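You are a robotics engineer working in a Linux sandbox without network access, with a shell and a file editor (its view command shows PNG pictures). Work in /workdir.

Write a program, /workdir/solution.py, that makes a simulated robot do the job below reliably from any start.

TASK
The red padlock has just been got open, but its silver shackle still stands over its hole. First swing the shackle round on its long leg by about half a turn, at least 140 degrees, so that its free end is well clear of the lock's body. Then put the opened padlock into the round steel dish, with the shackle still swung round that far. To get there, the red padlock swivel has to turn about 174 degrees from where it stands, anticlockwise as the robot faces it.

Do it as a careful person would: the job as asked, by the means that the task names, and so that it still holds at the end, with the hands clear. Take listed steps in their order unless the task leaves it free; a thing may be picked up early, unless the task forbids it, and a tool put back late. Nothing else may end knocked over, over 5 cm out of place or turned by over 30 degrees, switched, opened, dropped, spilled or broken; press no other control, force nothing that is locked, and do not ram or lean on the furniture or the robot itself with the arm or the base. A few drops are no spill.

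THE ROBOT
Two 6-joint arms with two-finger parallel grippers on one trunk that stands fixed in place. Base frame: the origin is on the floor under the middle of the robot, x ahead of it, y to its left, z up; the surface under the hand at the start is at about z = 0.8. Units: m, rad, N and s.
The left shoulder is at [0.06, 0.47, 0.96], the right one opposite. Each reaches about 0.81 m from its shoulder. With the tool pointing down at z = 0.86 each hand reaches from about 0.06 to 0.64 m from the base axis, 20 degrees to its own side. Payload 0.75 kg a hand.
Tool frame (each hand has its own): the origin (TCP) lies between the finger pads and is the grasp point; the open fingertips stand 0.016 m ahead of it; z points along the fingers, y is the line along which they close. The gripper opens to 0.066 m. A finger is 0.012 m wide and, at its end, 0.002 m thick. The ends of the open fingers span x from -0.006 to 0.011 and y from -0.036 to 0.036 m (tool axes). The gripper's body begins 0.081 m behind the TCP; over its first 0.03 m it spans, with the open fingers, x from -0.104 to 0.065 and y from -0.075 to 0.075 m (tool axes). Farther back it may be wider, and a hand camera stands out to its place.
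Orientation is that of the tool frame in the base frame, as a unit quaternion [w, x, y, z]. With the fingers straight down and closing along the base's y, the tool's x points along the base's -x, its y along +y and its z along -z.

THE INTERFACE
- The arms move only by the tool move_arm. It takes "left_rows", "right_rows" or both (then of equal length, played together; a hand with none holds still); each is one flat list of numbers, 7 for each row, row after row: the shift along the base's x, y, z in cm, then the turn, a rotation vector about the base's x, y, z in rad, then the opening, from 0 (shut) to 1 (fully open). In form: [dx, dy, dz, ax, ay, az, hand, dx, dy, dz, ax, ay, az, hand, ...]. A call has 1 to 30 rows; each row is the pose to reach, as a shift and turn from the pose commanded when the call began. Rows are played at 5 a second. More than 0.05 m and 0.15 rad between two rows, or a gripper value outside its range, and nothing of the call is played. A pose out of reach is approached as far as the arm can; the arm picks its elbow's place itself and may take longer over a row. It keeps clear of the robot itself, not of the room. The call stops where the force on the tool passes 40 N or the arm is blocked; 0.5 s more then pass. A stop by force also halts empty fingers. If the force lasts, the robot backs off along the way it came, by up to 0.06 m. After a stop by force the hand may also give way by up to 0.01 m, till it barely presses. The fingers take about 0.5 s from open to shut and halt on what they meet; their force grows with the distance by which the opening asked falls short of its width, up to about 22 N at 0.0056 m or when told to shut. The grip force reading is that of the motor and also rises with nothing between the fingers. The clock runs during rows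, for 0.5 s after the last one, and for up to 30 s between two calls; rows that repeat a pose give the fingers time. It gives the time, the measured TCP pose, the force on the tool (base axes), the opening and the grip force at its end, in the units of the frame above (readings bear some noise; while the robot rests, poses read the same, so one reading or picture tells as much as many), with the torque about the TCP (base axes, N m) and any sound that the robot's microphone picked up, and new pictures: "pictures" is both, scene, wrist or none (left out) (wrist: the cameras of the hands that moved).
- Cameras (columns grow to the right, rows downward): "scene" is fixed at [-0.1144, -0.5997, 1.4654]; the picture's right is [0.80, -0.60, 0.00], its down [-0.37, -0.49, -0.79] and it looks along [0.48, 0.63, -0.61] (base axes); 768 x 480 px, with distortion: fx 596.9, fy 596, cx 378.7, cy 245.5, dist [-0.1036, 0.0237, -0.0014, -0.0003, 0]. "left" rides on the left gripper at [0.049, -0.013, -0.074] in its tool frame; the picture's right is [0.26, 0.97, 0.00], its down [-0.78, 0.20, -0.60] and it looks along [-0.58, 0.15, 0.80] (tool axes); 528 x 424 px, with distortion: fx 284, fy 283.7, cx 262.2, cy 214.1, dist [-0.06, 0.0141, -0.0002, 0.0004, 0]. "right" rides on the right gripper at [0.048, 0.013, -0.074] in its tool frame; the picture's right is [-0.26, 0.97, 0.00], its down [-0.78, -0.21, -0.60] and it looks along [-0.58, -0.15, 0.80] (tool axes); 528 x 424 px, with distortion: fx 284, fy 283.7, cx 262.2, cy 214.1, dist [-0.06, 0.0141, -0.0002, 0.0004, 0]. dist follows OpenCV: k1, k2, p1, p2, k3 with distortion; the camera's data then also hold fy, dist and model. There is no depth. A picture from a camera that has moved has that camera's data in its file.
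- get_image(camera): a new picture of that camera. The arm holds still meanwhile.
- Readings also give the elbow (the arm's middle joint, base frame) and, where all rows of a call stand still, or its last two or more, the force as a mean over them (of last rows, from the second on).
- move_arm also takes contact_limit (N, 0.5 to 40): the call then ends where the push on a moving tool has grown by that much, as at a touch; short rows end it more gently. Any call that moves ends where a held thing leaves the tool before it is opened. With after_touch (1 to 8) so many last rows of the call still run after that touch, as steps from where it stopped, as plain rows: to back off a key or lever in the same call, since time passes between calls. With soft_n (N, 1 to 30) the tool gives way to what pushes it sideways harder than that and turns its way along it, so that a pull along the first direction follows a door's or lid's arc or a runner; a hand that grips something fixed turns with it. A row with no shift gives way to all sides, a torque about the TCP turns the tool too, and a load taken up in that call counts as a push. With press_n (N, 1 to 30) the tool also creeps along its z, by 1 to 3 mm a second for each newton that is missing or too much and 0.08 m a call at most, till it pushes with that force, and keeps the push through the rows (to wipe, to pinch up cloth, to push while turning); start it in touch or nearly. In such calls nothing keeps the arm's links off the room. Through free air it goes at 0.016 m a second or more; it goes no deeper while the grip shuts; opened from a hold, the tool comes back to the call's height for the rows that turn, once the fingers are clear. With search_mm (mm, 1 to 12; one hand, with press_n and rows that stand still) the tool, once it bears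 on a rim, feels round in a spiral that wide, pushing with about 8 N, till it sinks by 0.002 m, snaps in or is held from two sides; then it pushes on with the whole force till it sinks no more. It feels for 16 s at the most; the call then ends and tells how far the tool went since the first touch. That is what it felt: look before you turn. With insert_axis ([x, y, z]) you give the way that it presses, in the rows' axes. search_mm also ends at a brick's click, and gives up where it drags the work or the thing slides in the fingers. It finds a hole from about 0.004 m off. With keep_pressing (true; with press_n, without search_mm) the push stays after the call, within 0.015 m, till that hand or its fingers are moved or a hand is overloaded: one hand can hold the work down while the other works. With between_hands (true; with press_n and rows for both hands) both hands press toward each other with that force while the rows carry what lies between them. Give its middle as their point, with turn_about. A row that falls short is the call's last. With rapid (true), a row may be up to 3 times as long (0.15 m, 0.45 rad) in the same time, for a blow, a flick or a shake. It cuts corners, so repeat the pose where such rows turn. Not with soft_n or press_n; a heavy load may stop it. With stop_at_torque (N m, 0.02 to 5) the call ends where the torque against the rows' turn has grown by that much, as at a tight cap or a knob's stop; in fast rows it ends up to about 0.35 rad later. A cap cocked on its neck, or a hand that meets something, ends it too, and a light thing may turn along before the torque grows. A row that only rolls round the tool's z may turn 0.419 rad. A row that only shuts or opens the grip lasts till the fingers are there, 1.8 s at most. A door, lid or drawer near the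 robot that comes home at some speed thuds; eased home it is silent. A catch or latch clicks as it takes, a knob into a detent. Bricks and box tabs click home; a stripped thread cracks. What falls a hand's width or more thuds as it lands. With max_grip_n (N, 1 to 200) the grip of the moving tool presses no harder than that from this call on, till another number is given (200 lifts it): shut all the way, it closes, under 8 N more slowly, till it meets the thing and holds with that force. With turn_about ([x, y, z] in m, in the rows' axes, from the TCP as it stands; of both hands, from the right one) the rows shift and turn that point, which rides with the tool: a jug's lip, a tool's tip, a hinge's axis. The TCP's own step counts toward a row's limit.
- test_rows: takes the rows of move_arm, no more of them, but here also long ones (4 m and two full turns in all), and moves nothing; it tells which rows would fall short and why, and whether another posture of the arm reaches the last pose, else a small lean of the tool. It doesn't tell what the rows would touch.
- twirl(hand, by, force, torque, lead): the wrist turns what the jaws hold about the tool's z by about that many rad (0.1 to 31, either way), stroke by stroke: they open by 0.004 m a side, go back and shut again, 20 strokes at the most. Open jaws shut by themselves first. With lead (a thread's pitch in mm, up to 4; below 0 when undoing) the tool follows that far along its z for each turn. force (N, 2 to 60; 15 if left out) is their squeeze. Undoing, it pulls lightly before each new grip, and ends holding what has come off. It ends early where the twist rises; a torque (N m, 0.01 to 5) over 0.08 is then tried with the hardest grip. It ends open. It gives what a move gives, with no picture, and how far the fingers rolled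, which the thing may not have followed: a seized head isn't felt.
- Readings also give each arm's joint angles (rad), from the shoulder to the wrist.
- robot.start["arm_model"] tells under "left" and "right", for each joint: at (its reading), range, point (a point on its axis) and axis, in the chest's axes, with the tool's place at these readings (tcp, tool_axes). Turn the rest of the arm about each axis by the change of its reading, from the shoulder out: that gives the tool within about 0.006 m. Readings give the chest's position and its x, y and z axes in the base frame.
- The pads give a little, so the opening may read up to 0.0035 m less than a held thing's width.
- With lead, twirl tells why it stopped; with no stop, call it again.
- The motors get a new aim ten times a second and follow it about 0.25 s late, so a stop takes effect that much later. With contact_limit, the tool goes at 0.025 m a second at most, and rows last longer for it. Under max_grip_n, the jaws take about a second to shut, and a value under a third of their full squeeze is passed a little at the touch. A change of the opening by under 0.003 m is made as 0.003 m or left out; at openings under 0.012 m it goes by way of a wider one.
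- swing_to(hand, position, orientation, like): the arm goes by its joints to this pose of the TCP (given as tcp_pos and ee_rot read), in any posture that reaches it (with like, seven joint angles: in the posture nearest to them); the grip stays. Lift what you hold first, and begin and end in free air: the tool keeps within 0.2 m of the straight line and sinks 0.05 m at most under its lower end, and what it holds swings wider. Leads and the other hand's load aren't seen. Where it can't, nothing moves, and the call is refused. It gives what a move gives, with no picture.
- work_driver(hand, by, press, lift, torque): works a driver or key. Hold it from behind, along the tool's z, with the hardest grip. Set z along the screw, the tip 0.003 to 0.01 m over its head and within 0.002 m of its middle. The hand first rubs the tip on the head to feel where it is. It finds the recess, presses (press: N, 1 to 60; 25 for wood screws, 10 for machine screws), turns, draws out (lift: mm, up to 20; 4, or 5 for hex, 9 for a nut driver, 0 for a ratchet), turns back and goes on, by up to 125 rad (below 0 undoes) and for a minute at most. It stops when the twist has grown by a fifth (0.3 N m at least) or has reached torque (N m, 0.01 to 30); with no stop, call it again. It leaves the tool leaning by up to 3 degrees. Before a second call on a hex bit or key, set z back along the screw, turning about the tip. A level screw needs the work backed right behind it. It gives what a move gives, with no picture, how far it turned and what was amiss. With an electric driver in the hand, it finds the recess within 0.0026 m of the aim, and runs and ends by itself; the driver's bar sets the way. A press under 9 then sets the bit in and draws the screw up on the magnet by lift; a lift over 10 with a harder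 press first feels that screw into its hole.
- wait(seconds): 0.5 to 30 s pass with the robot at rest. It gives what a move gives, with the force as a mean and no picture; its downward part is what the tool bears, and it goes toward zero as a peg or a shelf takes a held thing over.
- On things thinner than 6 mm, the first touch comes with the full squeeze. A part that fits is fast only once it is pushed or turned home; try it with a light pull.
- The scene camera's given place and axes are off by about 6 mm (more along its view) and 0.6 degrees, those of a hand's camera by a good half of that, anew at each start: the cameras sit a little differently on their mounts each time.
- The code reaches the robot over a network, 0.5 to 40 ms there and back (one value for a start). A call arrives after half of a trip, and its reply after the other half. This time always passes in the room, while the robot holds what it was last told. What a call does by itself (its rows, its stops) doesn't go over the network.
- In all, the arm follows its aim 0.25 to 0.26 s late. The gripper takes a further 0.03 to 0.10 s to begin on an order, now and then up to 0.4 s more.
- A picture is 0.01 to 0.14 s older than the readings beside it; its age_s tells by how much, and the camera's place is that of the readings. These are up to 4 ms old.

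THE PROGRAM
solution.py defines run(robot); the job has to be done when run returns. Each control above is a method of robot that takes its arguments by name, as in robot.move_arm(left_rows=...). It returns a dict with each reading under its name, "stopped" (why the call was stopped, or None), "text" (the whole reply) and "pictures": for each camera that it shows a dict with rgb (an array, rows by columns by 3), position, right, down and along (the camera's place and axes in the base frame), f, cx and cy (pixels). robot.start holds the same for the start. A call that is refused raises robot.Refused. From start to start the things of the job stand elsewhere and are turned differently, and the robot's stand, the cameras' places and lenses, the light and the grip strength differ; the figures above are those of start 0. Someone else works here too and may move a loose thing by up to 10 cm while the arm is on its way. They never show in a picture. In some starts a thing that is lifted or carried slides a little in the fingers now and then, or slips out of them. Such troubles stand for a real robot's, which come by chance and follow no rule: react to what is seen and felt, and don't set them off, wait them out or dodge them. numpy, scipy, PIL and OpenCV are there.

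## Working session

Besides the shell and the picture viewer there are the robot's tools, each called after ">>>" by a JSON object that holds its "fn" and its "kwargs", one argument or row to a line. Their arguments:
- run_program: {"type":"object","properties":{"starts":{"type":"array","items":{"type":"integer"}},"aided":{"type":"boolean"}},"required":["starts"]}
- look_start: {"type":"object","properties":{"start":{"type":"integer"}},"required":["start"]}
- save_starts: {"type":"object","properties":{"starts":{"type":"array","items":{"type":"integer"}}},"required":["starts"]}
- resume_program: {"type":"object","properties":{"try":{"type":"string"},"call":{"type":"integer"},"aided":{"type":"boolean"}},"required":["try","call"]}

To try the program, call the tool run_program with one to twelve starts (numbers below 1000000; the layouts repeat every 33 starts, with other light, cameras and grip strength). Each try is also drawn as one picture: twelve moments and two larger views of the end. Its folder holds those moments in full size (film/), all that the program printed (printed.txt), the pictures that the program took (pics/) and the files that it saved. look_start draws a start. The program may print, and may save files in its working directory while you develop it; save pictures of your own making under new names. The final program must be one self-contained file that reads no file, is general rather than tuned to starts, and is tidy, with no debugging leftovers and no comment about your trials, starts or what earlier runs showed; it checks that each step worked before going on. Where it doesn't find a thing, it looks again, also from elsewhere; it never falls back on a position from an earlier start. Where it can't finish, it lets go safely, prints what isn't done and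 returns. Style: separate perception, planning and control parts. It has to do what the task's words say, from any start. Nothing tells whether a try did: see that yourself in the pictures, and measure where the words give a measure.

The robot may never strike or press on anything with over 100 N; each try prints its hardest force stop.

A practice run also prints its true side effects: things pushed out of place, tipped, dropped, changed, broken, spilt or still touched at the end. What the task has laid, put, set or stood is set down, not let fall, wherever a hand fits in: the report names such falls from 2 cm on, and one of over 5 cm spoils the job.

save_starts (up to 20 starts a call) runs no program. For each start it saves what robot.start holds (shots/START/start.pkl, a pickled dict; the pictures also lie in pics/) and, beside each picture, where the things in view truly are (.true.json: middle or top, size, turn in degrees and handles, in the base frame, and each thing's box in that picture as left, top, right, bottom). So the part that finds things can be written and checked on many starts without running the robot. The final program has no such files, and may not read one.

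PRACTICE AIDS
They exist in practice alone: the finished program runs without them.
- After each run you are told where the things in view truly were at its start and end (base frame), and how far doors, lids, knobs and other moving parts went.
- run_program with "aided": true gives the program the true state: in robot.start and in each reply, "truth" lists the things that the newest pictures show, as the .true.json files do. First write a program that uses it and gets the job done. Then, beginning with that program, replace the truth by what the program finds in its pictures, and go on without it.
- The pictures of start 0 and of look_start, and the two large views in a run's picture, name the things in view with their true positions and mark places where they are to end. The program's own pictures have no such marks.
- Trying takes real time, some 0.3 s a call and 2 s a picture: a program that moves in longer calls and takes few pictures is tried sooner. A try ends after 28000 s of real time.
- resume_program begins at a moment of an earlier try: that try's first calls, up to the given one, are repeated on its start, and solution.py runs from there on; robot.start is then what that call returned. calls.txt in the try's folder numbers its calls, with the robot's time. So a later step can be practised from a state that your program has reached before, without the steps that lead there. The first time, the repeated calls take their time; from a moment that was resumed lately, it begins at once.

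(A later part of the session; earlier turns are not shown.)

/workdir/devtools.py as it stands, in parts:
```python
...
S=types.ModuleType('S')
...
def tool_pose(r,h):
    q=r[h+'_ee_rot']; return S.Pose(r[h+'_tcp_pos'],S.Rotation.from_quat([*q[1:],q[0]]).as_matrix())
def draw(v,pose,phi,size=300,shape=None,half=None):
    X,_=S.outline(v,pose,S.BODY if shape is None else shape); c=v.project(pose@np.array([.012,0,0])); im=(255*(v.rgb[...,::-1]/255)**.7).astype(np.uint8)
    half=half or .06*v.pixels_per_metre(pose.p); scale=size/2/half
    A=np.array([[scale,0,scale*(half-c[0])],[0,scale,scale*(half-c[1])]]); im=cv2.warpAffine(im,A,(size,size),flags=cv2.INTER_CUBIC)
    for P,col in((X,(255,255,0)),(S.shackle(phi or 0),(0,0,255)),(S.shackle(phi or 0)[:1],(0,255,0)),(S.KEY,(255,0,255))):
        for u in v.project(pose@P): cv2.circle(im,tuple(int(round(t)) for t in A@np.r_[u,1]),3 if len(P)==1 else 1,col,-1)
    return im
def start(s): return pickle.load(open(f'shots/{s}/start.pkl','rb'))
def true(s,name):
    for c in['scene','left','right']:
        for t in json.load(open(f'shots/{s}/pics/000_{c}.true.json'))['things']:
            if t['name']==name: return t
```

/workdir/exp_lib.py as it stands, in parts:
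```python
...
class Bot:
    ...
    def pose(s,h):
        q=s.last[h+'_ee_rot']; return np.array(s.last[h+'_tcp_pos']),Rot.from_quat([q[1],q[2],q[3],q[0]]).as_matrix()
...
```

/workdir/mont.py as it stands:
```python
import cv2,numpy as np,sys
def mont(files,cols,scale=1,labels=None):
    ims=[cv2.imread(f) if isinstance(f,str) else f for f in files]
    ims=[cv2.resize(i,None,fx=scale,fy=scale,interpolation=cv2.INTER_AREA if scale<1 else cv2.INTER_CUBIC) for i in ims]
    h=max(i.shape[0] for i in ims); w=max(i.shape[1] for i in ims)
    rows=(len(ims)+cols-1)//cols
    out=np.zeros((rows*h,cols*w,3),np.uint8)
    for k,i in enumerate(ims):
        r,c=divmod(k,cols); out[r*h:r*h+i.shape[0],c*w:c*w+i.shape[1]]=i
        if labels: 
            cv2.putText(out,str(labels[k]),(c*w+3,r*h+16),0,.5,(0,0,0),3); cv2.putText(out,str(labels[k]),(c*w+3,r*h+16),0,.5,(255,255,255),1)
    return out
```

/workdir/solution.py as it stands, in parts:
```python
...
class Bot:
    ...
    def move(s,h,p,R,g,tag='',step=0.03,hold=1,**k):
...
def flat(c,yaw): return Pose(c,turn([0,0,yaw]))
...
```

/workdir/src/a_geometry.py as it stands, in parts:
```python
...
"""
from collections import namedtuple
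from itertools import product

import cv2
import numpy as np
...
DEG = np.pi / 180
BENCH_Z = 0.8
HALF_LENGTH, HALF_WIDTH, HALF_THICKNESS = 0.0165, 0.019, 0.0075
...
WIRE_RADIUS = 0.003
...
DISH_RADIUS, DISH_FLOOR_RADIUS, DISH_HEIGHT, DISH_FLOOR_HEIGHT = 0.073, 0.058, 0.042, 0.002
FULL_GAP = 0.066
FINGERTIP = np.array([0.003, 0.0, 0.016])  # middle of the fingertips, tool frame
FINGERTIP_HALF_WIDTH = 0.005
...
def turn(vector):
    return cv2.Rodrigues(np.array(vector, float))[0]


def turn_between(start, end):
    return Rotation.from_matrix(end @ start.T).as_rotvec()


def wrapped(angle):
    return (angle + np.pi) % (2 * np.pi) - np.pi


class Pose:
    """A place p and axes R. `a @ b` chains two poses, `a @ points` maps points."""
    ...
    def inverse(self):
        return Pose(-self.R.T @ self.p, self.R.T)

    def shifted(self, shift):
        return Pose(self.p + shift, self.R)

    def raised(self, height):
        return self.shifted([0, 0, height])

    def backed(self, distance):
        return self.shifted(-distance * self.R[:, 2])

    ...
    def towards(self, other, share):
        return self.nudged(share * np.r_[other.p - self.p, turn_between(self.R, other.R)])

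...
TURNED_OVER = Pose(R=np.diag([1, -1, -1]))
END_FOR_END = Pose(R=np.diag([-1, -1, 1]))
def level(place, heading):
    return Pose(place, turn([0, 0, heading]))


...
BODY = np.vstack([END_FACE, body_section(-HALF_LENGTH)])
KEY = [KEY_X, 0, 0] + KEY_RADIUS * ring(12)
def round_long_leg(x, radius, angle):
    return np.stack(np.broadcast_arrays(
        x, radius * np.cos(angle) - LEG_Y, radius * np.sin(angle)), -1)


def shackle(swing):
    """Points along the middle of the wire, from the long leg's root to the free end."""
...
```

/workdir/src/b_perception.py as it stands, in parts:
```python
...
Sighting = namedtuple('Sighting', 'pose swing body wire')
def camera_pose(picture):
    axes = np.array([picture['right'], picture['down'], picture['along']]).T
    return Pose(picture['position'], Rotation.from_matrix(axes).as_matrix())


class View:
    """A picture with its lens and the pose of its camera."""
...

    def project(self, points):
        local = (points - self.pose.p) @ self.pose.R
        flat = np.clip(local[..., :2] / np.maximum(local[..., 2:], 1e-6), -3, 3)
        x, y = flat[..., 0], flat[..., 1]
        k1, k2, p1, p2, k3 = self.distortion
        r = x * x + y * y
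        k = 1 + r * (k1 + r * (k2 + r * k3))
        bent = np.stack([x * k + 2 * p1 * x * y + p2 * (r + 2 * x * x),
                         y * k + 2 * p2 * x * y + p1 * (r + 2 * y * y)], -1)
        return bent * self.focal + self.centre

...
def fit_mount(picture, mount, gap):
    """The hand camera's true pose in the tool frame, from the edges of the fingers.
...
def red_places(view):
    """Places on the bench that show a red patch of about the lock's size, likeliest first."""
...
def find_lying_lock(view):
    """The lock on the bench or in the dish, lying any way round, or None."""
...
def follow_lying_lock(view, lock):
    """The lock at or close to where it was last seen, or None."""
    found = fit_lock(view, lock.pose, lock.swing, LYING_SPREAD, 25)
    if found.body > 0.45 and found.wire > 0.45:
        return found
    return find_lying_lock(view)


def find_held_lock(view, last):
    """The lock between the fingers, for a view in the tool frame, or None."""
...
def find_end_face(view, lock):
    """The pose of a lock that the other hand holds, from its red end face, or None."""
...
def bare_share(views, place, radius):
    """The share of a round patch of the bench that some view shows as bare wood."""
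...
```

View /workdir/start0/pics/000_scene.png

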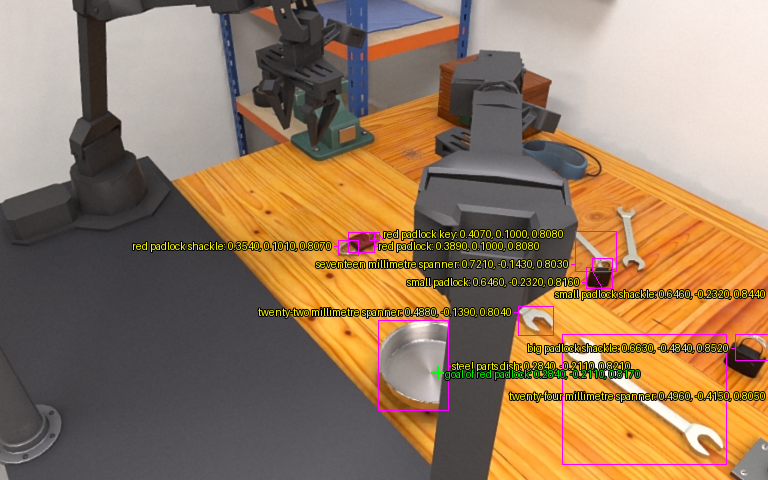

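```bash
cd /workdir; python -c "
from devtools import *
d=start(0)
print(d.keys())
for h in ['left','right']:
    m=d['arm_model'][h]
    for k,v in m.items(): print(h,k,np.array(v) if not isinstance(v,str) else v)
print(d['pictures']['left'].keys())
for s in range(33):
    d=start(s); L=true(s,'red padlock'); D=true(s,'steel parts dish')
    print(s,np.array(L['centre']),L.get('yaw'),np.array(D['centre'])[:2],np.array(d['left_tcp_pos']),np.array(d['right_tcp_pos']),np.array(d['chest position']),np.array(d['pictures']['scene']['position']).round(2))
print(json.load(open('shots/0/pics/000_scene.true.json')))
"
```

```text
dict_keys(['stopped', 'text', 't', 'left_tcp_pos', 'left_ee_rot', 'left_ft_force', 'left_moment', 'left_finger_gap', 'left_gripper_force', 'left_joint angles', 'left_elbow', 'right_tcp_pos', 'right_ee_rot', 'right_ft_force', 'right_moment', 'right_finger_gap', 'right_gripper_force', 'right_joint angles', 'right_elbow', 'chest position', 'chest axes', 'pictures', 'arm_model'])
left at [1.054  0.2901 0.     1.1243 0.0002 1.7403 1.051 ]
left range [[-3.0543  3.0543]
 [-1.8151  1.2217]
 [ 0.      0.    ]
 [ 0.0349  3.1067]
 [-3.0543  3.0543]
 [-1.8326  2.1991]
 [-3.0543  3.0543]]
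left point [[ 0.06    0.47   -0.048 ]
 [ 0.06    0.47    0.    ]
 [ 0.06    0.47    0.    ]
 [ 0.1306  0.3458  0.2704]
 [ 0.2282  0.174   0.3016]
 [ 0.277   0.0881  0.3172]
 [ 0.2763  0.0893  0.2124]]
left axis [[ 0.      0.     -1.    ]
 [ 0.8694  0.4941  0.    ]
 [ 0.      0.      0.    ]
 [ 0.8694  0.4941  0.    ]
 [-0.488   0.8588 -0.1558]
 [ 0.8694  0.494  -0.0001]
 [ 0.0066 -0.0113  0.9999]]
left slides [False False False False False False False]
left tcp [0.2758 0.0904 0.1174]
left tool_axes [[-1.      0.0022  0.0058]
 [ 0.0022  0.9999  0.0112]
 [-0.0058  0.0113 -0.9999]]
right at [0.7287 0.2093 0.     1.4057 0.     1.538  0.7268]
right range [[-3.0543  3.0543]
 [-1.8151  1.2217]
 [ 0.      0.    ]
 [ 0.0349  3.1067]
 [-3.0543  3.0543]
 [-1.8326  2.1991]
 [-3.0543  3.0543]]
right point [[ 0.06   -0.47   -0.0481]
 [ 0.06   -0.47    0.    ]
 [ 0.06   -0.47    0.    ]
 [ 0.15   -0.3897  0.2811]
 [ 0.299  -0.2566  0.2723]
 [ 0.3735 -0.1901  0.2678]
 [ 0.3727 -0.1909  0.1631]]
right axis [[ 0.      0.      1.    ]
 [-0.6659  0.746   0.    ]
 [ 0.      0.      0.    ]
 [-0.6659  0.746   0.    ]
 [ 0.7453  0.6653 -0.0442]
 [-0.6659  0.746   0.    ]
 [-0.0085 -0.0076 -0.9999]]
right slides [False False False False False False False]
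right tcp [ 0.3719 -0.1916  0.0681]
right tool_axes [[-1.     -0.0011  0.0077]
 [-0.0011  1.     -0.0076]
 [-0.0077 -0.0076 -0.9999]]
dict_keys(['position', 'right', 'down', 'along', 'f', 'cx', 'cy', 'fy', 'dist', 'model', 'age_s', 'rgb'])
0 [0.389 0.1   0.808] -90.0 [ 0.284 -0.211] [0.2757 0.0903 1.0772] [ 0.3719 -0.1915  1.0282] [-0.0001  0.0001  0.9602] [-0.11 -0.6   1.47]
1 [0.389 0.1   0.808] -90.0 [ 0.287 -0.091] [0.395  0.2434 1.0281] [ 0.3403 -0.097   1.0263] [ 0.     -0.0001  0.96  ] [0.81 0.27 1.39]
2 [0.439 0.1   0.808] -90.0 [ 0.376 -0.071] [0.3193 0.1535 1.0543] [ 0.3392 -0.1014  1.027 ] [0.0001 0.     0.9601] [ 0.8  -0.21  1.46]
3 [0.489 0.    0.808] -91.0 [ 0.376 -0.193] [0.3429 0.0889 1.0271] [ 0.3093 -0.1728  1.0827] [0.0001 0.0001 0.96  ] [ 0.82 -0.46  1.39]
4 [0.439 0.    0.808] -91.0 [ 0.319 -0.198] [0.3473 0.0703 1.0263] [ 0.2959 -0.1953  1.1423] [-0.0001  0.      0.96  ] [-0.23 -0.48  1.39]
5 [0.389 0.1   0.808] -90.0 [ 0.366 -0.222] [0.3251 0.1402 1.0279] [ 0.2747 -0.0939  1.0817] [-0.      0.0001  0.96  ] [ 0.91 -0.13  1.42]
6 [0.389 0.1   0.808] -91.0 [ 0.345 -0.092] [0.296  0.194  1.1315] [ 0.275  -0.0917  1.0899] [-0.     -0.      0.9599] [ 0.22 -0.75  1.77]
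7 [0.439 0.    0.808] -90.0 [ 0.363 -0.195] [0.3464 0.0764 1.027 ] [ 0.316 -0.16   1.104] [-0.0001 -0.0002  0.96  ] [ 0.85 -0.44  1.35]
8 [0.489 0.05  0.808] -90.0 [ 0.359 -0.268] [0.3468 0.0722 1.0262] [ 0.3159 -0.1598  1.0701] [ 0.     -0.0001  0.96  ] [0.63 0.22 1.59]
9 [0.389 0.05  0.808] -90.0 [ 0.27  -0.263] [0.3392 0.1023 1.0273] [ 0.3934 -0.2749  1.0598] [0.0001 0.     0.96  ] [0.86 0.06 1.35]
10 [0.439 0.    0.808] -91.0 [ 0.336 -0.357] [0.288  0.0363 1.0634] [ 0.2912 -0.2012  1.1017] [-0.0001 -0.0001  0.96  ] [ 0.86 -0.37  1.49]
11 [0.489 0.    0.808] -91.0 [ 0.352 -0.219] [0.2805 0.0748 1.0966] [ 0.3641 -0.2053  1.0282] [ 0.0001 -0.0002  0.9601] [ 0.77 -0.5   1.39]
12 [0.489 0.1   0.808] -91.0 [ 0.364 -0.044] [0.3149 0.1634 1.058 ] [ 0.341  -0.0948  1.0269] [ 0.     -0.0001  0.9601] [0.88 0.21 1.37]
13 [0.439 0.05  0.808] -91.0 [ 0.338 -0.131] [0.3285 0.1316 1.0277] [ 0.272  -0.1     1.0779] [0.   0.   0.96] [ 0.83 -0.69  1.67]
14 [0.439 0.05  0.808] -91.0 [ 0.38 -0.15] [0.318  0.1563 1.0543] [ 0.3669 -0.2     1.0281] [0.     0.0001 0.96  ] [ 0.73 -0.49  1.37]
15 [0.489 0.05  0.808] -91.0 [ 0.396 -0.253] [0.3423 0.0905 1.0268] [ 0.3667 -0.2007  1.028 ] [0.0001 0.0001 0.9599] [ 0.69 -0.57  1.49]
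16 [0.439 0.    0.808] -90.0 [ 0.343 -0.228] [0.2876 0.0379 1.0747] [ 0.2873 -0.2072  1.1501] [-0.0001  0.0001  0.96  ] [ 0.67 -0.52  1.48]
17 [0.439 0.    0.808] -91.0 [ 0.324 -0.285] [0.3489 0.0629 1.0267] [ 0.432  -0.2976  1.0273] [-0.      0.      0.9601] [ 0.81 -0.21  1.52]
18 [0.439 0.05  0.808] -90.0 [ 0.32  -0.144] [0.2697 0.1077 1.076 ] [ 0.3167 -0.1588  1.028 ] [-0.      0.0003  0.96  ] [0.33 0.54 1.38]
19 [0.389 0.05  0.808] -91.0 [ 0.327 -0.241] [0.3298 0.1273 1.0281] [ 0.3031 -0.1831  1.1132] [-0.     -0.0002  0.96  ] [ 0.81 -0.44  1.37]
20 [0.439 0.    0.808] -90.0 [ 0.314 -0.211] [0.284  0.058  1.0744] [ 0.3556 -0.22    1.0282] [0.0002 0.     0.96  ] [ 0.61 -0.4   1.57]
21 [0.489 0.05  0.808] -91.0 [ 0.398 -0.254] [0.2732 0.0992 1.0557] [ 0.3021 -0.1857  1.0975] [0.     0.     0.9601] [ 0.75 -0.59  1.43]
22 [0.489 0.    0.808] -90.0 [ 0.372 -0.245] [0.2806 0.0738 1.0925] [ 0.3521 -0.2258  1.0801] [-0.     -0.0001  0.96  ] [0.64 0.31 1.49]
23 [0.439 0.05  0.808] -90.0 [ 0.308 -0.185] [0.3266 0.137  1.0278] [ 0.3123 -0.1671  1.0863] [ 0.     -0.0001  0.96  ] [-0.07 -0.36  1.57]
24 [0.439 0.    0.808] -90.0 [ 0.356 -0.354] [0.2896 0.0214 1.0786] [ 0.4123 -0.2717  1.0287] [0.0001 0.0001 0.9599] [0.86 0.22 1.37]
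25 [0.439 0.05  0.808] -91.0 [ 0.366 -0.22 ] [0.2739 0.0956 1.0843] [ 0.3671 -0.1996  1.028 ] [ 0.0001 -0.      0.9599] [ 0.6  -0.41  1.58]
26 [0.439 0.05  0.808] -90.0 [ 0.318 -0.136] [0.3237 0.1443 1.0495] [ 0.3306 -0.1265  1.028 ] [-0.0002 -0.0001  0.96  ] [-0.16 -0.43  1.44]
27 [0.389 0.    0.808] -90.0 [ 0.345 -0.317] [0.3552 0.013  1.0035] [ 0.3396 -0.3033  1.1019] [-0.     -0.      0.9601] [ 0.75 -0.8   1.79]
28 [0.489 0.05  0.808] -90.0 [ 0.412 -0.206] [0.3399 0.0997 1.0276] [ 0.3255 -0.1391  1.0556] [-0.     -0.0001  0.96  ] [ 0.88 -0.41  1.42]
29 [0.439 0.    0.808] -90.0 [ 0.31 -0.33] [0.3518 0.0394 1.0258] [ 0.2787 -0.218   1.1291] [0.0001 0.     0.9601] [ 0.91 -0.46  1.84]
30 [0.439 0.05  0.808] -90.0 [ 0.361 -0.259] [0.2766 0.0885 1.0931] [ 0.3061 -0.1788  1.078 ] [ 0.     -0.0001  0.9601] [ 0.66 -0.46  1.58]
31 [0.439 0.    0.808] -90.0 [ 0.382 -0.144] [0.3434 0.0864 1.027 ] [ 0.3209 -0.1494  1.0551] [-0.0002  0.0001  0.9599] [ 0.58 -0.6   1.4 ]
32 [0.439 0.05  0.808] -91.0 [ 0.386 -0.233] [0.3398 0.1004 1.0271] [ 0.3535 -0.224   1.0765] [-0.0001 -0.      0.9599] [0.83 0.25 1.42]
{'time_s': 0.0, 'things': [{'name': 'red padlock', 'centre': [0.389, 0.1, 0.808], 'size': [0.038, 0.015, 0.033], 'yaw': -90.0, 'tilt': 90, 'foot_top_z': [0.8, 0.815], 'box': [348, 232, 374, 252]}, {'name': 'steel parts dish', 'centre': [0.284, -0.211, 0.821], 'size': [0.15, 0.146, 0.042], 'yaw': -33.0, 'tilt': 0, 'foot_top_z': [0.8, 0.842], 'box': [378, 320, 448, 410]}, {'name': 'twenty-two millimetre spanner', 'centre': [0.488, -0.139, 0.804], 'size': [0.23, 0.046, 0.009], 'yaw': -88.0, 'tilt': 0, 'foot_top_z': [0.8, 0.809], 'box': [518, 306, 553, 335]}, {'name': 'red padlock shackle', 'centre': [0.354, 0.101, 0.807], 'handles': [[0.343, 0.1, 0.807]], 'moves': 'slides', 'axis': [-1.0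, 0.01, 0.0], 'now': 0.008, 'shut_open': [0.0, 0.008], 'box': [338, 240, 358, 255]}, {'name': 'red padlock key', 'centre': [0.407, 0.1, 0.808], 'size': [0.021, 0.002, 0.038], 'yaw': -90.0, 'tilt': 90, 'foot_top_z': [0.807, 0.809], 'box': [369, 232, 379, 240]}, {'name': 'small padlock shackle', 'centre': [0.646, -0.232, 0.844], 'handles': [[0.646, -0.232, 0.854]], 'moves': 'slides', 'axis': [0.0, 0.0, 1.0], 'now': 0.0001, 'shut_open': [0.0, 0.008], 'box': [592, 258, 612, 271]}, {'name': 'twenty-four millimetre spanner', 'centre': [0.496, -0.415, 0.805], 'size': [0.251, 0.051, 0.009], 'yaw': 91.0, 'tilt': 0, 'foot_top_z': [0.8, 0.809], 'box': [562, 334, 726, 464]}, {'name': 'small padlock', 'centre': [0.646, -0.232, 0.816], 'size': [0.038, 0.015, 0.033], 'yaw': 145.0, 'tilt': 0, 'foot_top_z': [0.8, 0.833], 'box': [586, 267, 612, 288]}, {'name': 'blue padlock shackle', 'centre': [0.582, 0.129, 0.809], 'handles': [[0.572, 0.123, 0.809]], 'moves': 'slides', 'axis': [-0.91, -0.42, 0.0], 'now': 0.0001, 'shut_open': [0.0, 0.009]}, {'name': 'seventeen millimetre spanner', 'centre': [0.721, -0.143, 0.803], 'size': [0.176, 0.035, 0.007], 'yaw': -109.0, 'tilt': 0, 'foot_top_z': [0.8, 0.807], 'box': [575, 231, 616, 271]}, {'name': 'blue padlock', 'centre': [0.612, 0.142, 0.809], 'size': [0.045, 0.018, 0.039], 'yaw': -65.0, 'tilt': 90, 'foot_top_z': [0.8, 0.818]}, {'name': 'big padlock shackle', 'centre': [0.663, -0.484, 0.852], 'handles': [[0.663, -0.485, 0.865]], 'moves': 'slides', 'axis': [0.0, 0.0, 1.0], 'now': 0.0001, 'shut_open': [0.0, 0.011], 'box': [735, 334, 768, 360]}]}
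```

View /workdir/runs/008_start5/film.png

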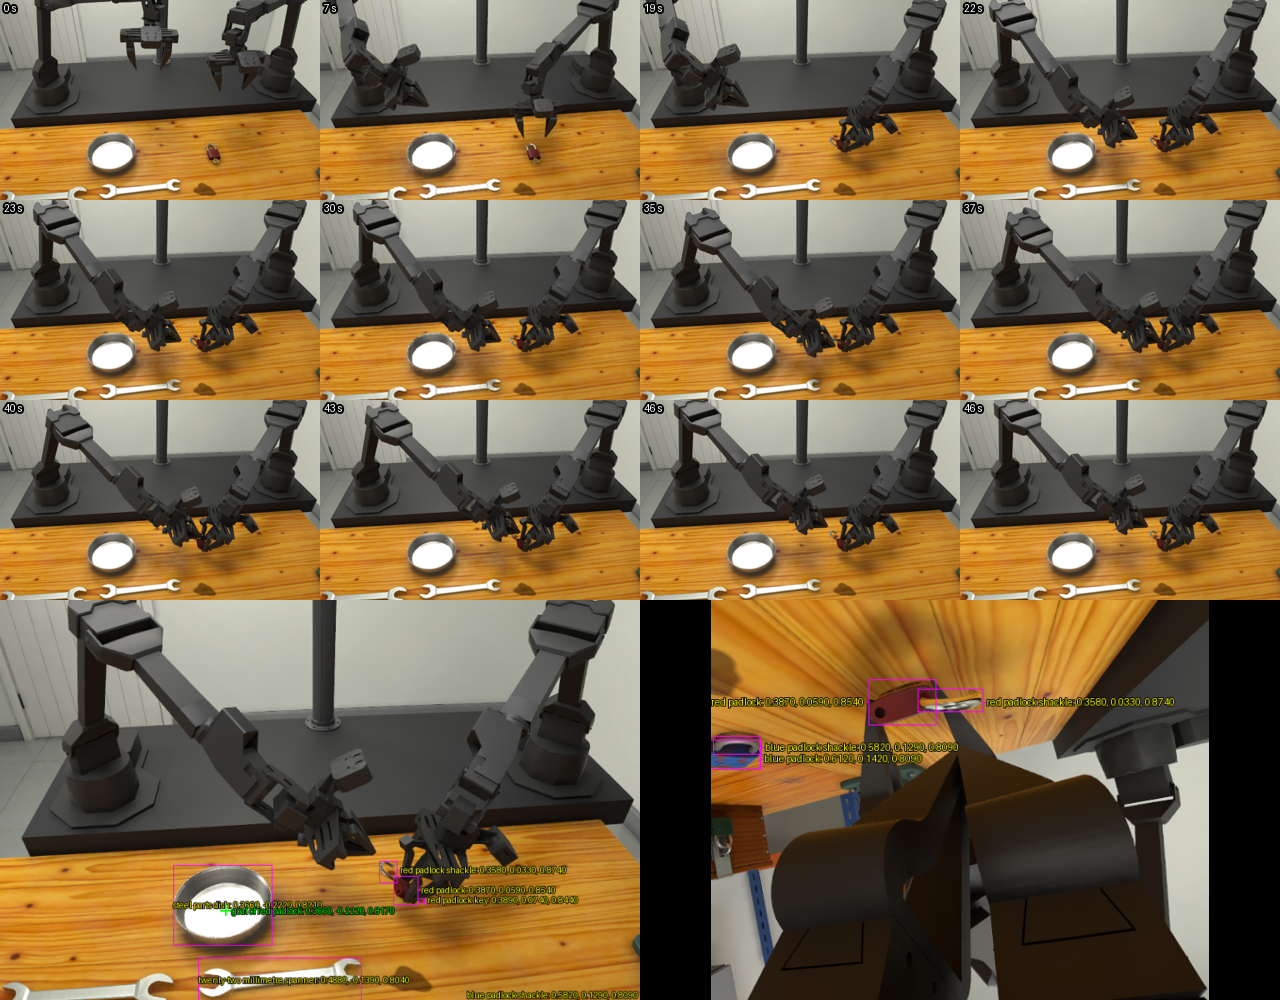

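```bash
cd /workdir
cat > t3.py <<'E'
from devtools import *
import sys
log=pickle.load(open(sys.argv[1]+'/log.pkl','rb')); s=int(sys.argv[1].split('start')[1]); d=start(s)
mounts={h:S.fit_mount(d['pictures'][h],tool_pose(d,h).inverse()@S.camera_pose(d['pictures'][h]),d[h+'_finger_gap'])[0] for h in['left','right']}
held=S.Sighting(S.Pose([.0025,0,.0107],S.turn([0,15*S.DEG,0])@np.diag([1,-1,-1])),0,1,1)
ims=[];lab=[];last=None
def truephi(r):
    T={t['name']:t for t in (r['truth']['things'] if isinstance(r['truth'],dict) else r['truth'])}
    return T.get('red padlock'),T.get('red padlock shackle')
on=False
for i,(tag,r) in enumerate(log):
    if 'left_tcp_pos' in r: last=r
    if tag=='close': on=True
    if not on: continue
    P=r.get('pictures') or {}
    if 'left' in P:
        v=S.View(P['left'],mounts['left']); t0=time.time(); k=S.find_held_lock(v,held)
        if k is None: print(i,tag,None); continue
        held=k; L=tool_pose(last,'left')@k.pose; a,b=truephi(r); phi=None
        if a and b: w=L.R.T@(np.array(b['centre'])-a['centre']); phi=np.degrees(np.arctan2(w[2],w[1]+.0125)).round()
        print(i,tag,(k.pose.p*1000).round(1),k.pose.R[:,0].round(2),k.pose.R[:,2].round(2),'phi %.0f b %.2f w %.2f'%(k.swing/S.DEG,k.body,k.wire),'true',phi,'%.2fs'%(time.time()-t0))
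        ims.append(draw(v,k.pose,k.swing,220)); lab.append(f'{i} {tag}')
    if 'right' in P:
        v=S.View(P['right'],tool_pose(last,'right')@mounts['right']); L=tool_pose(last,'left')@held.pose; t0=time.time()
        e=S.find_end_face(v,held._replace(pose=L))
        print('    R',i,tag,None if e is None else ((L.inverse()@e.p)*1000).round(1),'tip',((e or L).inverse()@(tool_pose(last,'right')@S.FINGERTIP)*1000).round(1),'%.2fs'%(time.time()-t0))
        ims.append(draw(v,e or L,held.swing,220,S.END_FACE)); lab.append(f'R{i} {tag}')
cv2.imwrite('v/a.png',mont(ims,6,1,lab))
E
cat mont.py; python t3.py runs/008_start5
```

```text
import cv2,numpy as np,sys
def mont(files,cols,scale=1,labels=None):
    ims=[cv2.imread(f) if isinstance(f,str) else f for f in files]
    ims=[cv2.resize(i,None,fx=scale,fy=scale,interpolation=cv2.INTER_AREA if scale<1 else cv2.INTER_CUBIC) for i in ims]
    h=max(i.shape[0] for i in ims); w=max(i.shape[1] for i in ims)
    rows=(len(ims)+cols-1)//cols
    out=np.zeros((rows*h,cols*w,3),np.uint8)
    for k,i in enumerate(ims):
        r,c=divmod(k,cols); out[r*h:r*h+i.shape[0],c*w:c*w+i.shape[1]]=i
        if labels: 
            cv2.putText(out,str(labels[k]),(c*w+3,r*h+16),0,.5,(0,0,0),3); cv2.putText(out,str(labels[k]),(c*w+3,r*h+16),0,.5,(255,255,255),1)
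    return out
6 close [ 2.7  0.4 10.7] [ 0.97 -0.   -0.23] [-0.23 -0.   -0.97] phi -3 b 0.56 w 1.00 true -19.0 0.08s
7 lift [ 2.8  0.4 10.3] [ 0.97 -0.   -0.25] [-0.25 -0.   -0.97] phi -6 b 0.57 w 1.00 true -24.0 0.08s
8 turn [ 2.9  0.3 10.1] [ 0.97 -0.01 -0.25] [-0.25 -0.01 -0.97] phi -10 b 0.71 w 0.98 true -26.0 0.08s
    R 9 papp [ 6.4 -0.9 -3.9] tip [ 86.4   0.2 -16.8] 0.42s
    R 10 papp [-4.5 -1.3 -0.6] tip [ 78.8  -0.9 -24.7] 0.44s
    R 11 reh [-4.  -0.7 -0.3] tip [ 74.8 -31.6   6.5] 0.43s
    R 12 reh [-2.9 -1.2 -0.8] tip [ 77.3  -0.7 -26.2] 0.43s
    R 13 in None tip [ 30.   -3.6 -26.4] 0.44s
14  pic left [ 2.9  0.3 10.1] [ 0.97 -0.01 -0.25] [-0.25 -0.01 -0.97] phi -13 b 0.71 w 0.98 true -27.0 0.08s
    R 15 push [-8.  -2.8  1.3] tip [ 38.8  12.1 -14.5] 0.44s
16  pic left [ 2.9  0.4 10.2] [ 0.97 -0.01 -0.25] [-0.25 -0.01 -0.97] phi 20 b 0.70 w 1.00 true 18.0 0.08s
    R 17 push [ 4.8 -1.4 -2.8] tip [25.9 10.4 12.3] 0.44s
18  pic left [ 2.8  0.4 10.2] [ 0.97 -0.01 -0.25] [-0.25 -0.01 -0.97] phi 49 b 0.60 w 0.84 true 55.0 0.08s
    R 19 push [ 3.9 -1.7 -2.7] tip [27.1 -2.7 18.9] 0.43s
20  pic left [3.1 0.4 9.6] [ 0.96 -0.   -0.27] [-0.27 -0.   -0.96] phi -103 b 0.59 w 0.31 true 108.0 0.08s
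    R 21 push [ 5.9 -2.1 -3.9] tip [ 25.9 -19.3  21.9] 0.44s
22  pic left [ 2.9  0.3 10.1] [ 0.97 -0.   -0.25] [-0.25 -0.01 -0.97] phi 72 b 0.73 w 0.70 true 157.0 0.08s
    R 23 push [ 6.4 -1.8 -3.7] tip [ 25.8 -29.2  13.2] 0.44s
24  pic left [ 2.9  0.3 10.1] [ 0.97 -0.   -0.25] [-0.25 -0.01 -0.97] phi 74 b 0.76 w 0.84 true -180.0 0.08s
    R 25 out [10.1 -2.  -3.8] tip [ 64.6 -27.6  12.8] 0.43s
26  pic left [ 2.9  0.3 10.1] [ 0.97 -0.01 -0.25] [-0.25 -0.01 -0.97] phi 163 b 0.76 w 1.00 true -177.0 0.08s
```

View /workdir/v/a.png

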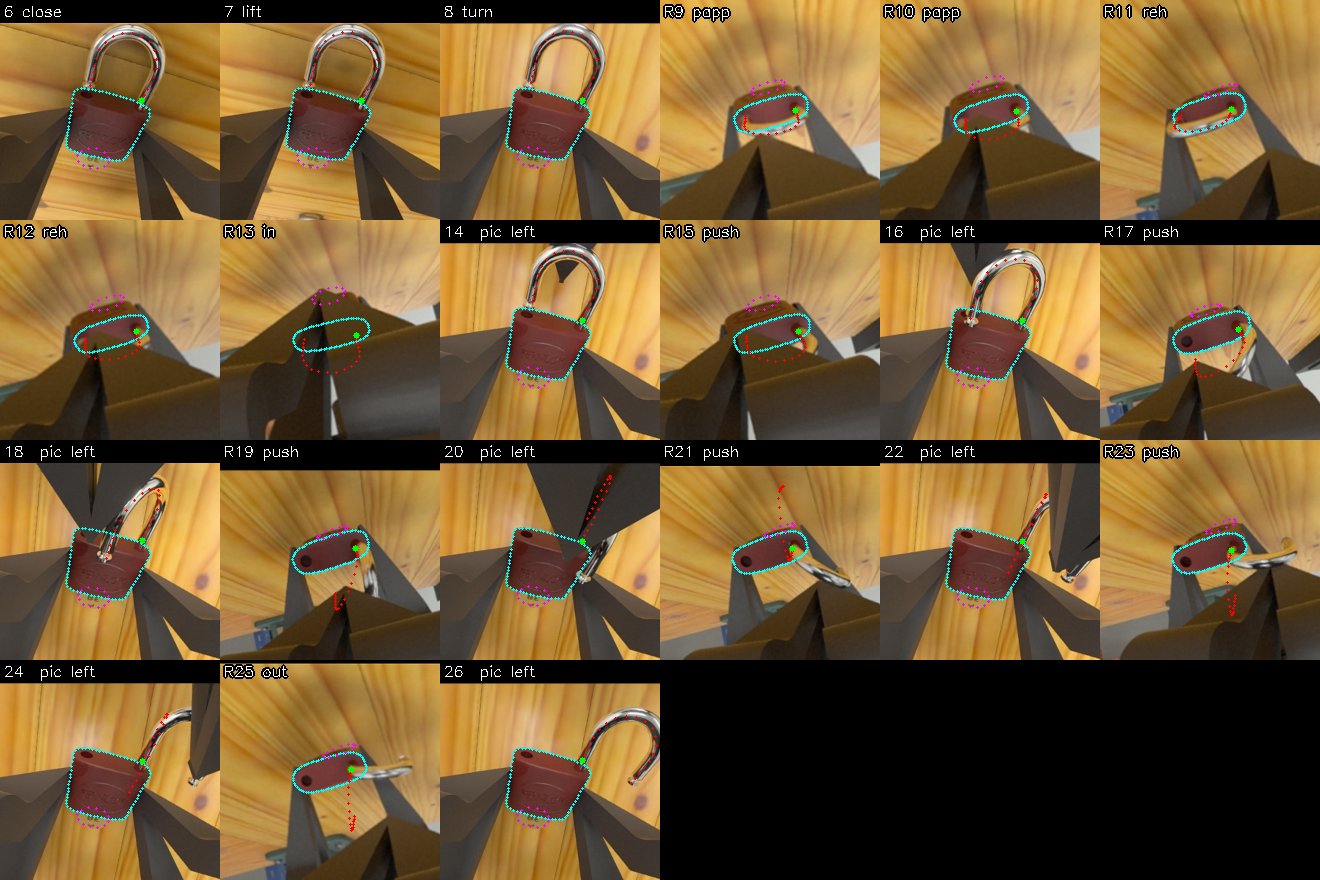

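```bash
cd /workdir; cat > t4.py <<'E'
from devtools import *
log=pickle.load(open('runs/008_start5/log.pkl','rb')); d=start(5)
mounts={h:S.fit_mount(d['pictures'][h],tool_pose(d,h).inverse()@S.camera_pose(d['pictures'][h]),d[h+'_finger_gap'])[0] for h in['left','right']}
held=S.Sighting(S.Pose([.0025,0,.0107],S.turn([0,15*S.DEG,0])@np.diag([1,-1,-1])),0,1,1)
held=S.find_held_lock(S.View(log[8][1]['pictures']['left'],mounts['left']),held)
ims=[];lab=[]
for i,phi in [(9,-10),(11,-10),(17,49),(19,100),(21,145),(25,165)]:
    r=log[i][1]; v=S.View(r['pictures']['right'],tool_pose(r,'right')@mounts['right']); L=tool_pose(r,'left')@held.pose
    e=S.find_end_face(v,held._replace(pose=L,swing=phi*S.DEG))
    print(i,(L.inverse()@e.p*1000).round(1),S.turn_between(np.eye(3),L.R.T@e.R)/S.DEG,(L.inverse()@v.pose.p*1000).round())
    ims.append(draw(v,e,phi*S.DEG,440,S.END_FACE,half=70)); lab.append(i)
cv2.imwrite('v/a.png',mont(ims,3,1,lab))
E
python t4.py
```

```text
9 [ 6.2 -0.8 -3.8] [ 2.3223 -0.1624 -1.1282] [188. -13. -67.]
11 [-4.  -0.7 -0.3] [ 0.529  -0.0867 -0.2377] [166. -44. -40.]
17 [ 4.7 -1.4 -2.8] [ 2.5197 -0.968  -1.532 ] [125.  -4. -38.]
19 [ 3.7 -1.7 -2.7] [ 2.072  -1.1133 -1.7999] [126. -18. -30.]
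21 [ 5.7 -1.9 -3. ] [ 1.7173 -1.2046 -2.2583] [126. -34. -29.]
25 [ 9.9 -2.  -3.9] [ 0.4378 -1.442  -1.8453] [168. -44. -38.]
```

View /workdir/v/a.png

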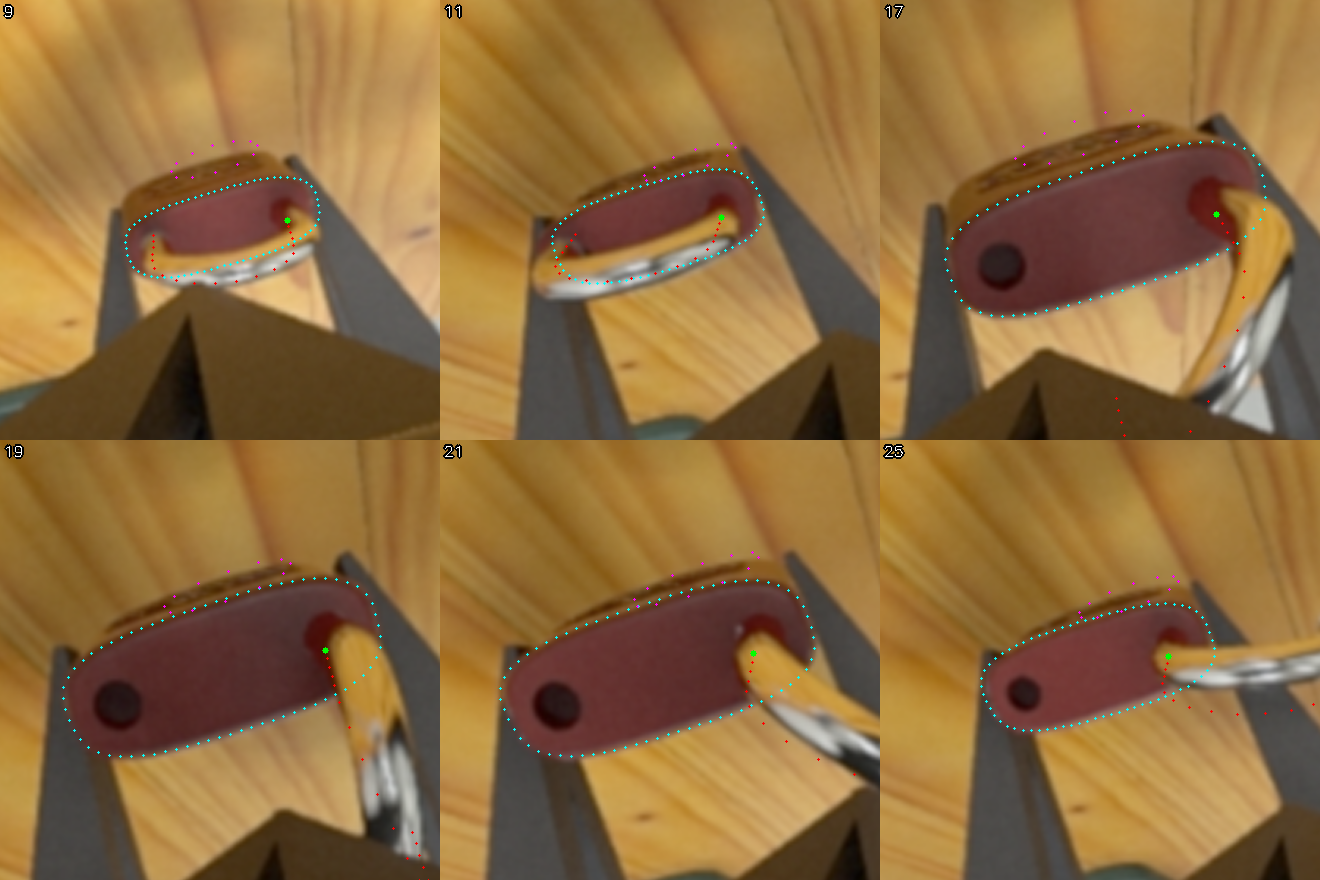

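```bash
cd /workdir; cat > src/c_planning.py <<'E'
# ----------------------------------------------------------------------------------------
# Planning
# ----------------------------------------------------------------------------------------

SIDES = {'left': 1, 'right': -1}
OTHER = {'left': 'right', 'right': 'left'}

SWING_AIM, SWING_ENOUGH, SWING_LEAST = 170 * DEG, 155 * DEG, 146 * DEG
GRIP_POINT = FINGERTIP - [0, 0, 0.0062]  # the lock's middle when the tips are on the bench
WIDE_GAP, NARROW_GAP = 0.064, 0.05
LOOK_DISTANCE = 0.09
PUSH_X, PUSH_RADIUS, PUSH_STANDOFF = 0.031, 0.023, 0.07
PUSH_LEAD = 24 * DEG  # how far the shackle runs ahead of the pushing fingertips
PUSH_AXES = np.array([[0, 0, -1], [0, -1, 0], [-1, 0, 0]])
SWUNG_MIDDLE = np.array([0.005, -0.011, 0])  # the point that goes over the dish's middle
RELAY_COST = 12

Plan = namedtuple('Plan', 'cost pose side gap', defaults=[None] * 3)
NO_PLAN = Plan(np.inf)


def cheapest(plans):
    return min([NO_PLAN, *plans], key=lambda plan: plan.cost)


def angle_about(axis, start, end):
    return np.arctan2(np.linalg.det([axis, start, end]), start @ end - (start @ axis) * (end @ axis))


class Arm:
    """An arm's kinematics: waist, shoulder, elbow and a wrist of three crossing axes."""

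    def __init__(self, start, side):
        model = start['arm_model'][side]
        chest = Pose(start['chest position'], np.transpose(start['chest axes']))
        lengths = np.linalg.norm(model['axis'], axis=1)
        self.used = lengths > 0.5
        self.axes = np.array(model['axis'])[self.used] / lengths[self.used, None] @ chest.R.T
        self.points = chest @ np.array(model['point'])[self.used]
        self.rest = np.array(model['at'])[self.used]
        self.limits = np.array(model['range'])[self.used].T
        tool = chest @ Pose(model['tcp'], np.transpose(model['tool_axes']))
        self.tool = Pose(tool.p, Rotation.from_matrix(tool.R).as_matrix())

    def pose(self, joints):
        motion = Pose()
        for axis, point, angle in zip(self.axes, self.points, joints - self.rest):
            rotation = turn(axis * angle)
            motion = motion @ Pose(point - rotation @ point, rotation)
        return motion @ self.tool

    def reach(self, pose):
        """From the shoulder to the wrist."""
        return pose @ self.tool.inverse() @ self.points[4] - self.points[1]

    def joints(self, pose):
        upper, fore = np.diff(self.points[[1, 2, 4]], axis=0)
        reach, axes = self.reach(pose), self.axes
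        waist = angle_about(axes[0], upper + fore, reach)
        cosine = (reach @ reach - upper @ upper - fore @ fore) / 2
        cosine /= np.linalg.norm(upper) * np.linalg.norm(fore)
        elbow = np.arccos(np.clip(cosine, -1, 1)) - angle_about(axes[2], upper, fore)
        swivel, bend = turn(waist * axes[0]), turn(elbow * axes[2])
        shoulder = angle_about(axes[1], upper + bend @ fore, swivel.T @ reach)
        wrist = (swivel @ turn(shoulder * axes[1]) @ bend).T @ pose.R @ self.tool.R.T
        pitch = angle_about(axes[4], axes[3], axes[5])
        frame = np.c_[axes[3], axes[4], np.cross(axes[3], axes[4])]
        wrist = Rotation.from_matrix(frame.T @ wrist @ turn(pitch * axes[4]) @ frame)
        return wrapped(self.rest + np.r_[waist, shoulder, elbow, wrist.as_euler('XYX') - [0, pitch, 0]])

    def strain(self, pose):
        """How awkward a pose is: a stretched arm, a straight wrist, joints near their ends."""
        stretch = np.linalg.norm(self.reach(pose))
        if not 0.22 < stretch < 0.597:
            return np.inf
        joints = self.joints(pose)
        room = np.minimum(joints - self.limits[0], self.limits[1] - joints)
        room[4] = min(room[4], joints[4] - 0.1)
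        if room.min() < 0.1:
            return np.inf
        return ((max(stretch - 0.54, 0) / 0.02) ** 2 + (joints[3] / 1.5) ** 2
                + (np.maximum(0.5 - room, 0) ** 2).sum() * 25)

    def line(self, start, end, step):
        """Poses along a straight line, turning the way that the joints can."""
        first, last = self.joints(start), self.joints(end)
        count = int(np.ceil(max(np.linalg.norm(end.p - start.p) / step,
                                np.abs(last - first).max() / (4 * step), 1)))
        return [Pose(start.p + share * (end.p - start.p), self.pose(first + share * (last - first)).R)
                for share in np.arange(1, count + 1) / count]


GRIPPER_BODY = np.array(list(product(np.linspace(-0.11, 0.07, 13), np.linspace(-0.08, 0.08, 11),
                                     [-0.075, -0.11])))


@lru_cache
def hand_shape(gap):
    """Points on the fingers and, with a margin, on the gripper's body."""
    fingers = [FINGERTIP + [edge * (FINGERTIP_HALF_WIDTH + 0.2 * back),
                            side * min(gap / 2 + 0.002 + 0.55 * back, 0.075), -back]
               for back, edge, side in product(np.arange(0, 0.09, 0.01), (-1, 1), (-1, 1))]
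    return np.vstack([fingers, GRIPPER_BODY])


def lock_shape(lock):
    wire = shackle(lock.swing)
    return lock.pose @ np.vstack([BODY, KEY, wire + [0, 0, WIRE_RADIUS], wire - [0, 0, WIRE_RADIUS]])


def clearance(points, dish, margin=0.004):
    """The least height of some points over the bench and over the dish's widened wall."""
    radii = [DISH_FLOOR_RADIUS - margin, DISH_RADIUS - margin,
             DISH_RADIUS + margin + 0.008, DISH_RADIUS + margin + 0.01]
    wall = np.interp(np.hypot(*(points - dish).T[:2]), radii, [0, DISH_HEIGHT, DISH_HEIGHT, 0])
    return (points[:, 2] - BENCH_Z - wall).min()


def transfer(arm, start, goal, shape, dish, height, step):
    """Up, across and down, so that a shape in the tool frame passes at a height over all."""
    across = arm.line(start, goal, step)
    level_z = max([pose.p[2] + height - clearance(pose @ shape, dish, 0.025)
                   for pose in across[:-1]], default=BENCH_Z)
    up, over = (pose.raised(max(level_z - pose.p[2], 0)) for pose in (start, goal))
    return arm.line(start, up, step) + arm.line(up, over, step) + arm.line(over, goal, step)


def upright(pose):
    return pose if pose.R[2, 2] > 0 else pose @ TURNED_OVER


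def face_up(held):
    """From the held lock's upright frame, whose z is on the hand's side, to its own frame."""
    return Pose() if held.pose.R[2, 2] < 0 else TURNED_OVER


def unwound(swing):
    """The swing counted from the stop that ends its turn, a little beyond the half turn."""
    return wrapped(swing - 20 * DEG) + 20 * DEG


def is_swung(lock, least=SWING_ENOUGH):
    return unwound(lock.swing) >= least


def is_in_dish(lock, dish):
    return np.hypot(*(lock.pose.p - dish)[:2]) < DISH_FLOOR_RADIUS


def is_firm(held):
    """Whether the fingers have the lock well between their pads."""
    off = held.pose.p - GRIP_POINT
    return abs(off[0]) < 0.008 and off[2] < 0.0045


def frees_shackle(held):
    """Whether the hand's camera sees the shackle, and the other hand has room to push it."""
    return -20 * DEG < np.arctan2(-held.pose.R[2, 0], held.pose.R[0, 0]) < 24 * DEG


def grasp(lean, facing=Pose()):
    """The tool in the upright lock's frame; its camera is on the shackle's side at first."""
    return facing @ Pose(R=turn([0, lean * DEG, 0])) @ TURNED_OVER @ Pose(-GRIP_POINT)


GRASPS = [Plan(((lean - 12) / 20) ** 2 + cost, grasp(lean, facing))
          for facing, cost in ((Pose(), 0), (END_FOR_END, 3))
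          for lean in (-30, -15, 0, 8, 15, 25, 35, 45)]
HEADINGS = np.arange(0, 360, 22.5) * DEG
SPOTS = [np.array([x, y, BENCH_Z])
         for x in np.arange(0.28, 0.47, 0.045) for y in np.arange(-0.15, 0.21, 0.05)]


def bench_cost(arm, tool, dish, gap):
    """The cost of a pose with the fingertips on the bench, and of the way to it."""
    if min(clearance(tool.backed(back) @ hand_shape(gap), dish) for back in (0, 0.03)) < -0.003:
        return np.inf
    return max(arm.strain(tool), arm.strain(tool.backed(LOOK_DISTANCE)))


def plan_look(arms, tools, place):
    """The hand and the pose for a close look at a place."""
    def cost(side, pose):
        way = np.abs(arms[side].joints(pose) - arms[side].joints(tools[side]))
        return arms[side].strain(pose) + way.max()

    poses = [(level(place, heading) @ grasp(lean)).backed(LOOK_DISTANCE + 0.02)
             for heading in HEADINGS for lean in (10, 30)]
    return cheapest(Plan(cost(side, pose), pose, side) for side in arms for pose in poses)


def plan_touchdown(arm, held, place, heading, dish, middle=np.zeros(3)):
    """The tool's pose that lays the held lock down with one of its points over a place."""
    shape = np.vstack([lock_shape(held), hand_shape(NARROW_GAP)[:4]])
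    for pitch in (0, -20, 20, -40, 40, -60, 60):
        lock = level(place, heading) @ Pose(R=turn([0, pitch * DEG, 0])) @ face_up(held)
        tool = lock @ Pose(-middle) @ held.pose.inverse()
        if -tool.R[2, 2] > np.cos(48 * DEG):
            tool = tool.raised(place[2] - (tool @ shape)[:, 2].min())
            return Plan(bench_cost(arm, tool, dish, NARROW_GAP) + abs(pitch) / 10, tool)
    return NO_PLAN


def plan_placing(arm, held, dish):
    return cheapest(plan_touchdown(arm, held, dish, heading, dish, SWUNG_MIDDLE)
                    for heading in HEADINGS)


def pusher_at(lock_pose, tip):
    """The pushing tool, facing the lock's end with its tips at a point of the lock's frame."""
    return Pose(lock_pose @ tip, upright(lock_pose).R @ PUSH_AXES) @ Pose(-FINGERTIP)


def pusher_on_arc(lock_pose, x, angle):
    return pusher_at(lock_pose, round_long_leg(x, PUSH_RADIUS, angle))


def plan_station(arms, side, held, dish, spots):
    """Where to hold the lock, low over bare bench, with its shackle to the other hand."""
    def plan(spot, height):
        lock = level(spot.pose + [0, 0, height], -SIDES[side] * 90 * DEG)
        lock = lock @ Pose(R=turn([0, -40 * DEG, 0])) @ face_up(held)
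        holder = lock @ held.pose.inverse()
        pushers = [pusher_on_arc(lock, x, angle * DEG)
                   for x, angle in ((PUSH_X, -90), (PUSH_X, 90), (PUSH_STANDOFF, 0))]
        points = [holder @ hand_shape(2 * HALF_WIDTH), holder @ lock_shape(held)]
        if clearance(np.vstack(points + [p @ hand_shape(0) for p in pushers]), dish, 0.02) < 0.01:
            return NO_PLAN
        strain = arms[side].strain(holder) + max(map(arms[OTHER[side]].strain, pushers))
        return Plan(spot.cost + strain + 100 * (height - 0.05), holder)

    if not frees_shackle(held):
        return NO_PLAN
    return cheapest(plan(spot, height) for spot in spots for height in (0.05, 0.08))


def free_spots(views, dish):
    """Places beside the dish, the cheaper the more bare wood shows there."""
    return [Plan(10 * (1 - bare_share(views, spot, 0.06)) + 5 * np.hypot(*(spot - [0.37, 0, 0])[:2]), spot)
            for spot in SPOTS if np.hypot(*(spot - dish)[:2]) > DISH_RADIUS + 0.075]


class GraspChooser:
    """Weighs the grasps by how well they serve the step that comes next."""

    def __init__(self, arms, swing, dish, spots):
        self.arms, self.dish, self.options = arms, dish, []
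        spots = sorted(spots, key=lambda spot: spot.cost)[:8]
        for side, option in product(arms, GRASPS):
            held = Sighting(option.pose.inverse(), swing, 1, 1)
            onward = (plan_placing(arms[side], held, dish) if is_swung(held)
                      else plan_station(arms, side, held, dish, spots))
            self.options.append(Plan(option.cost + min(onward.cost, RELAY_COST), option.pose, side))
        self.options.sort(key=lambda option: option.cost)

    def grasp_for(self, pose, limit=np.inf):
        lock = level(np.r_[pose.p[:2], BENCH_Z + HALF_THICKNESS], pose.heading)
        best = Plan(limit)
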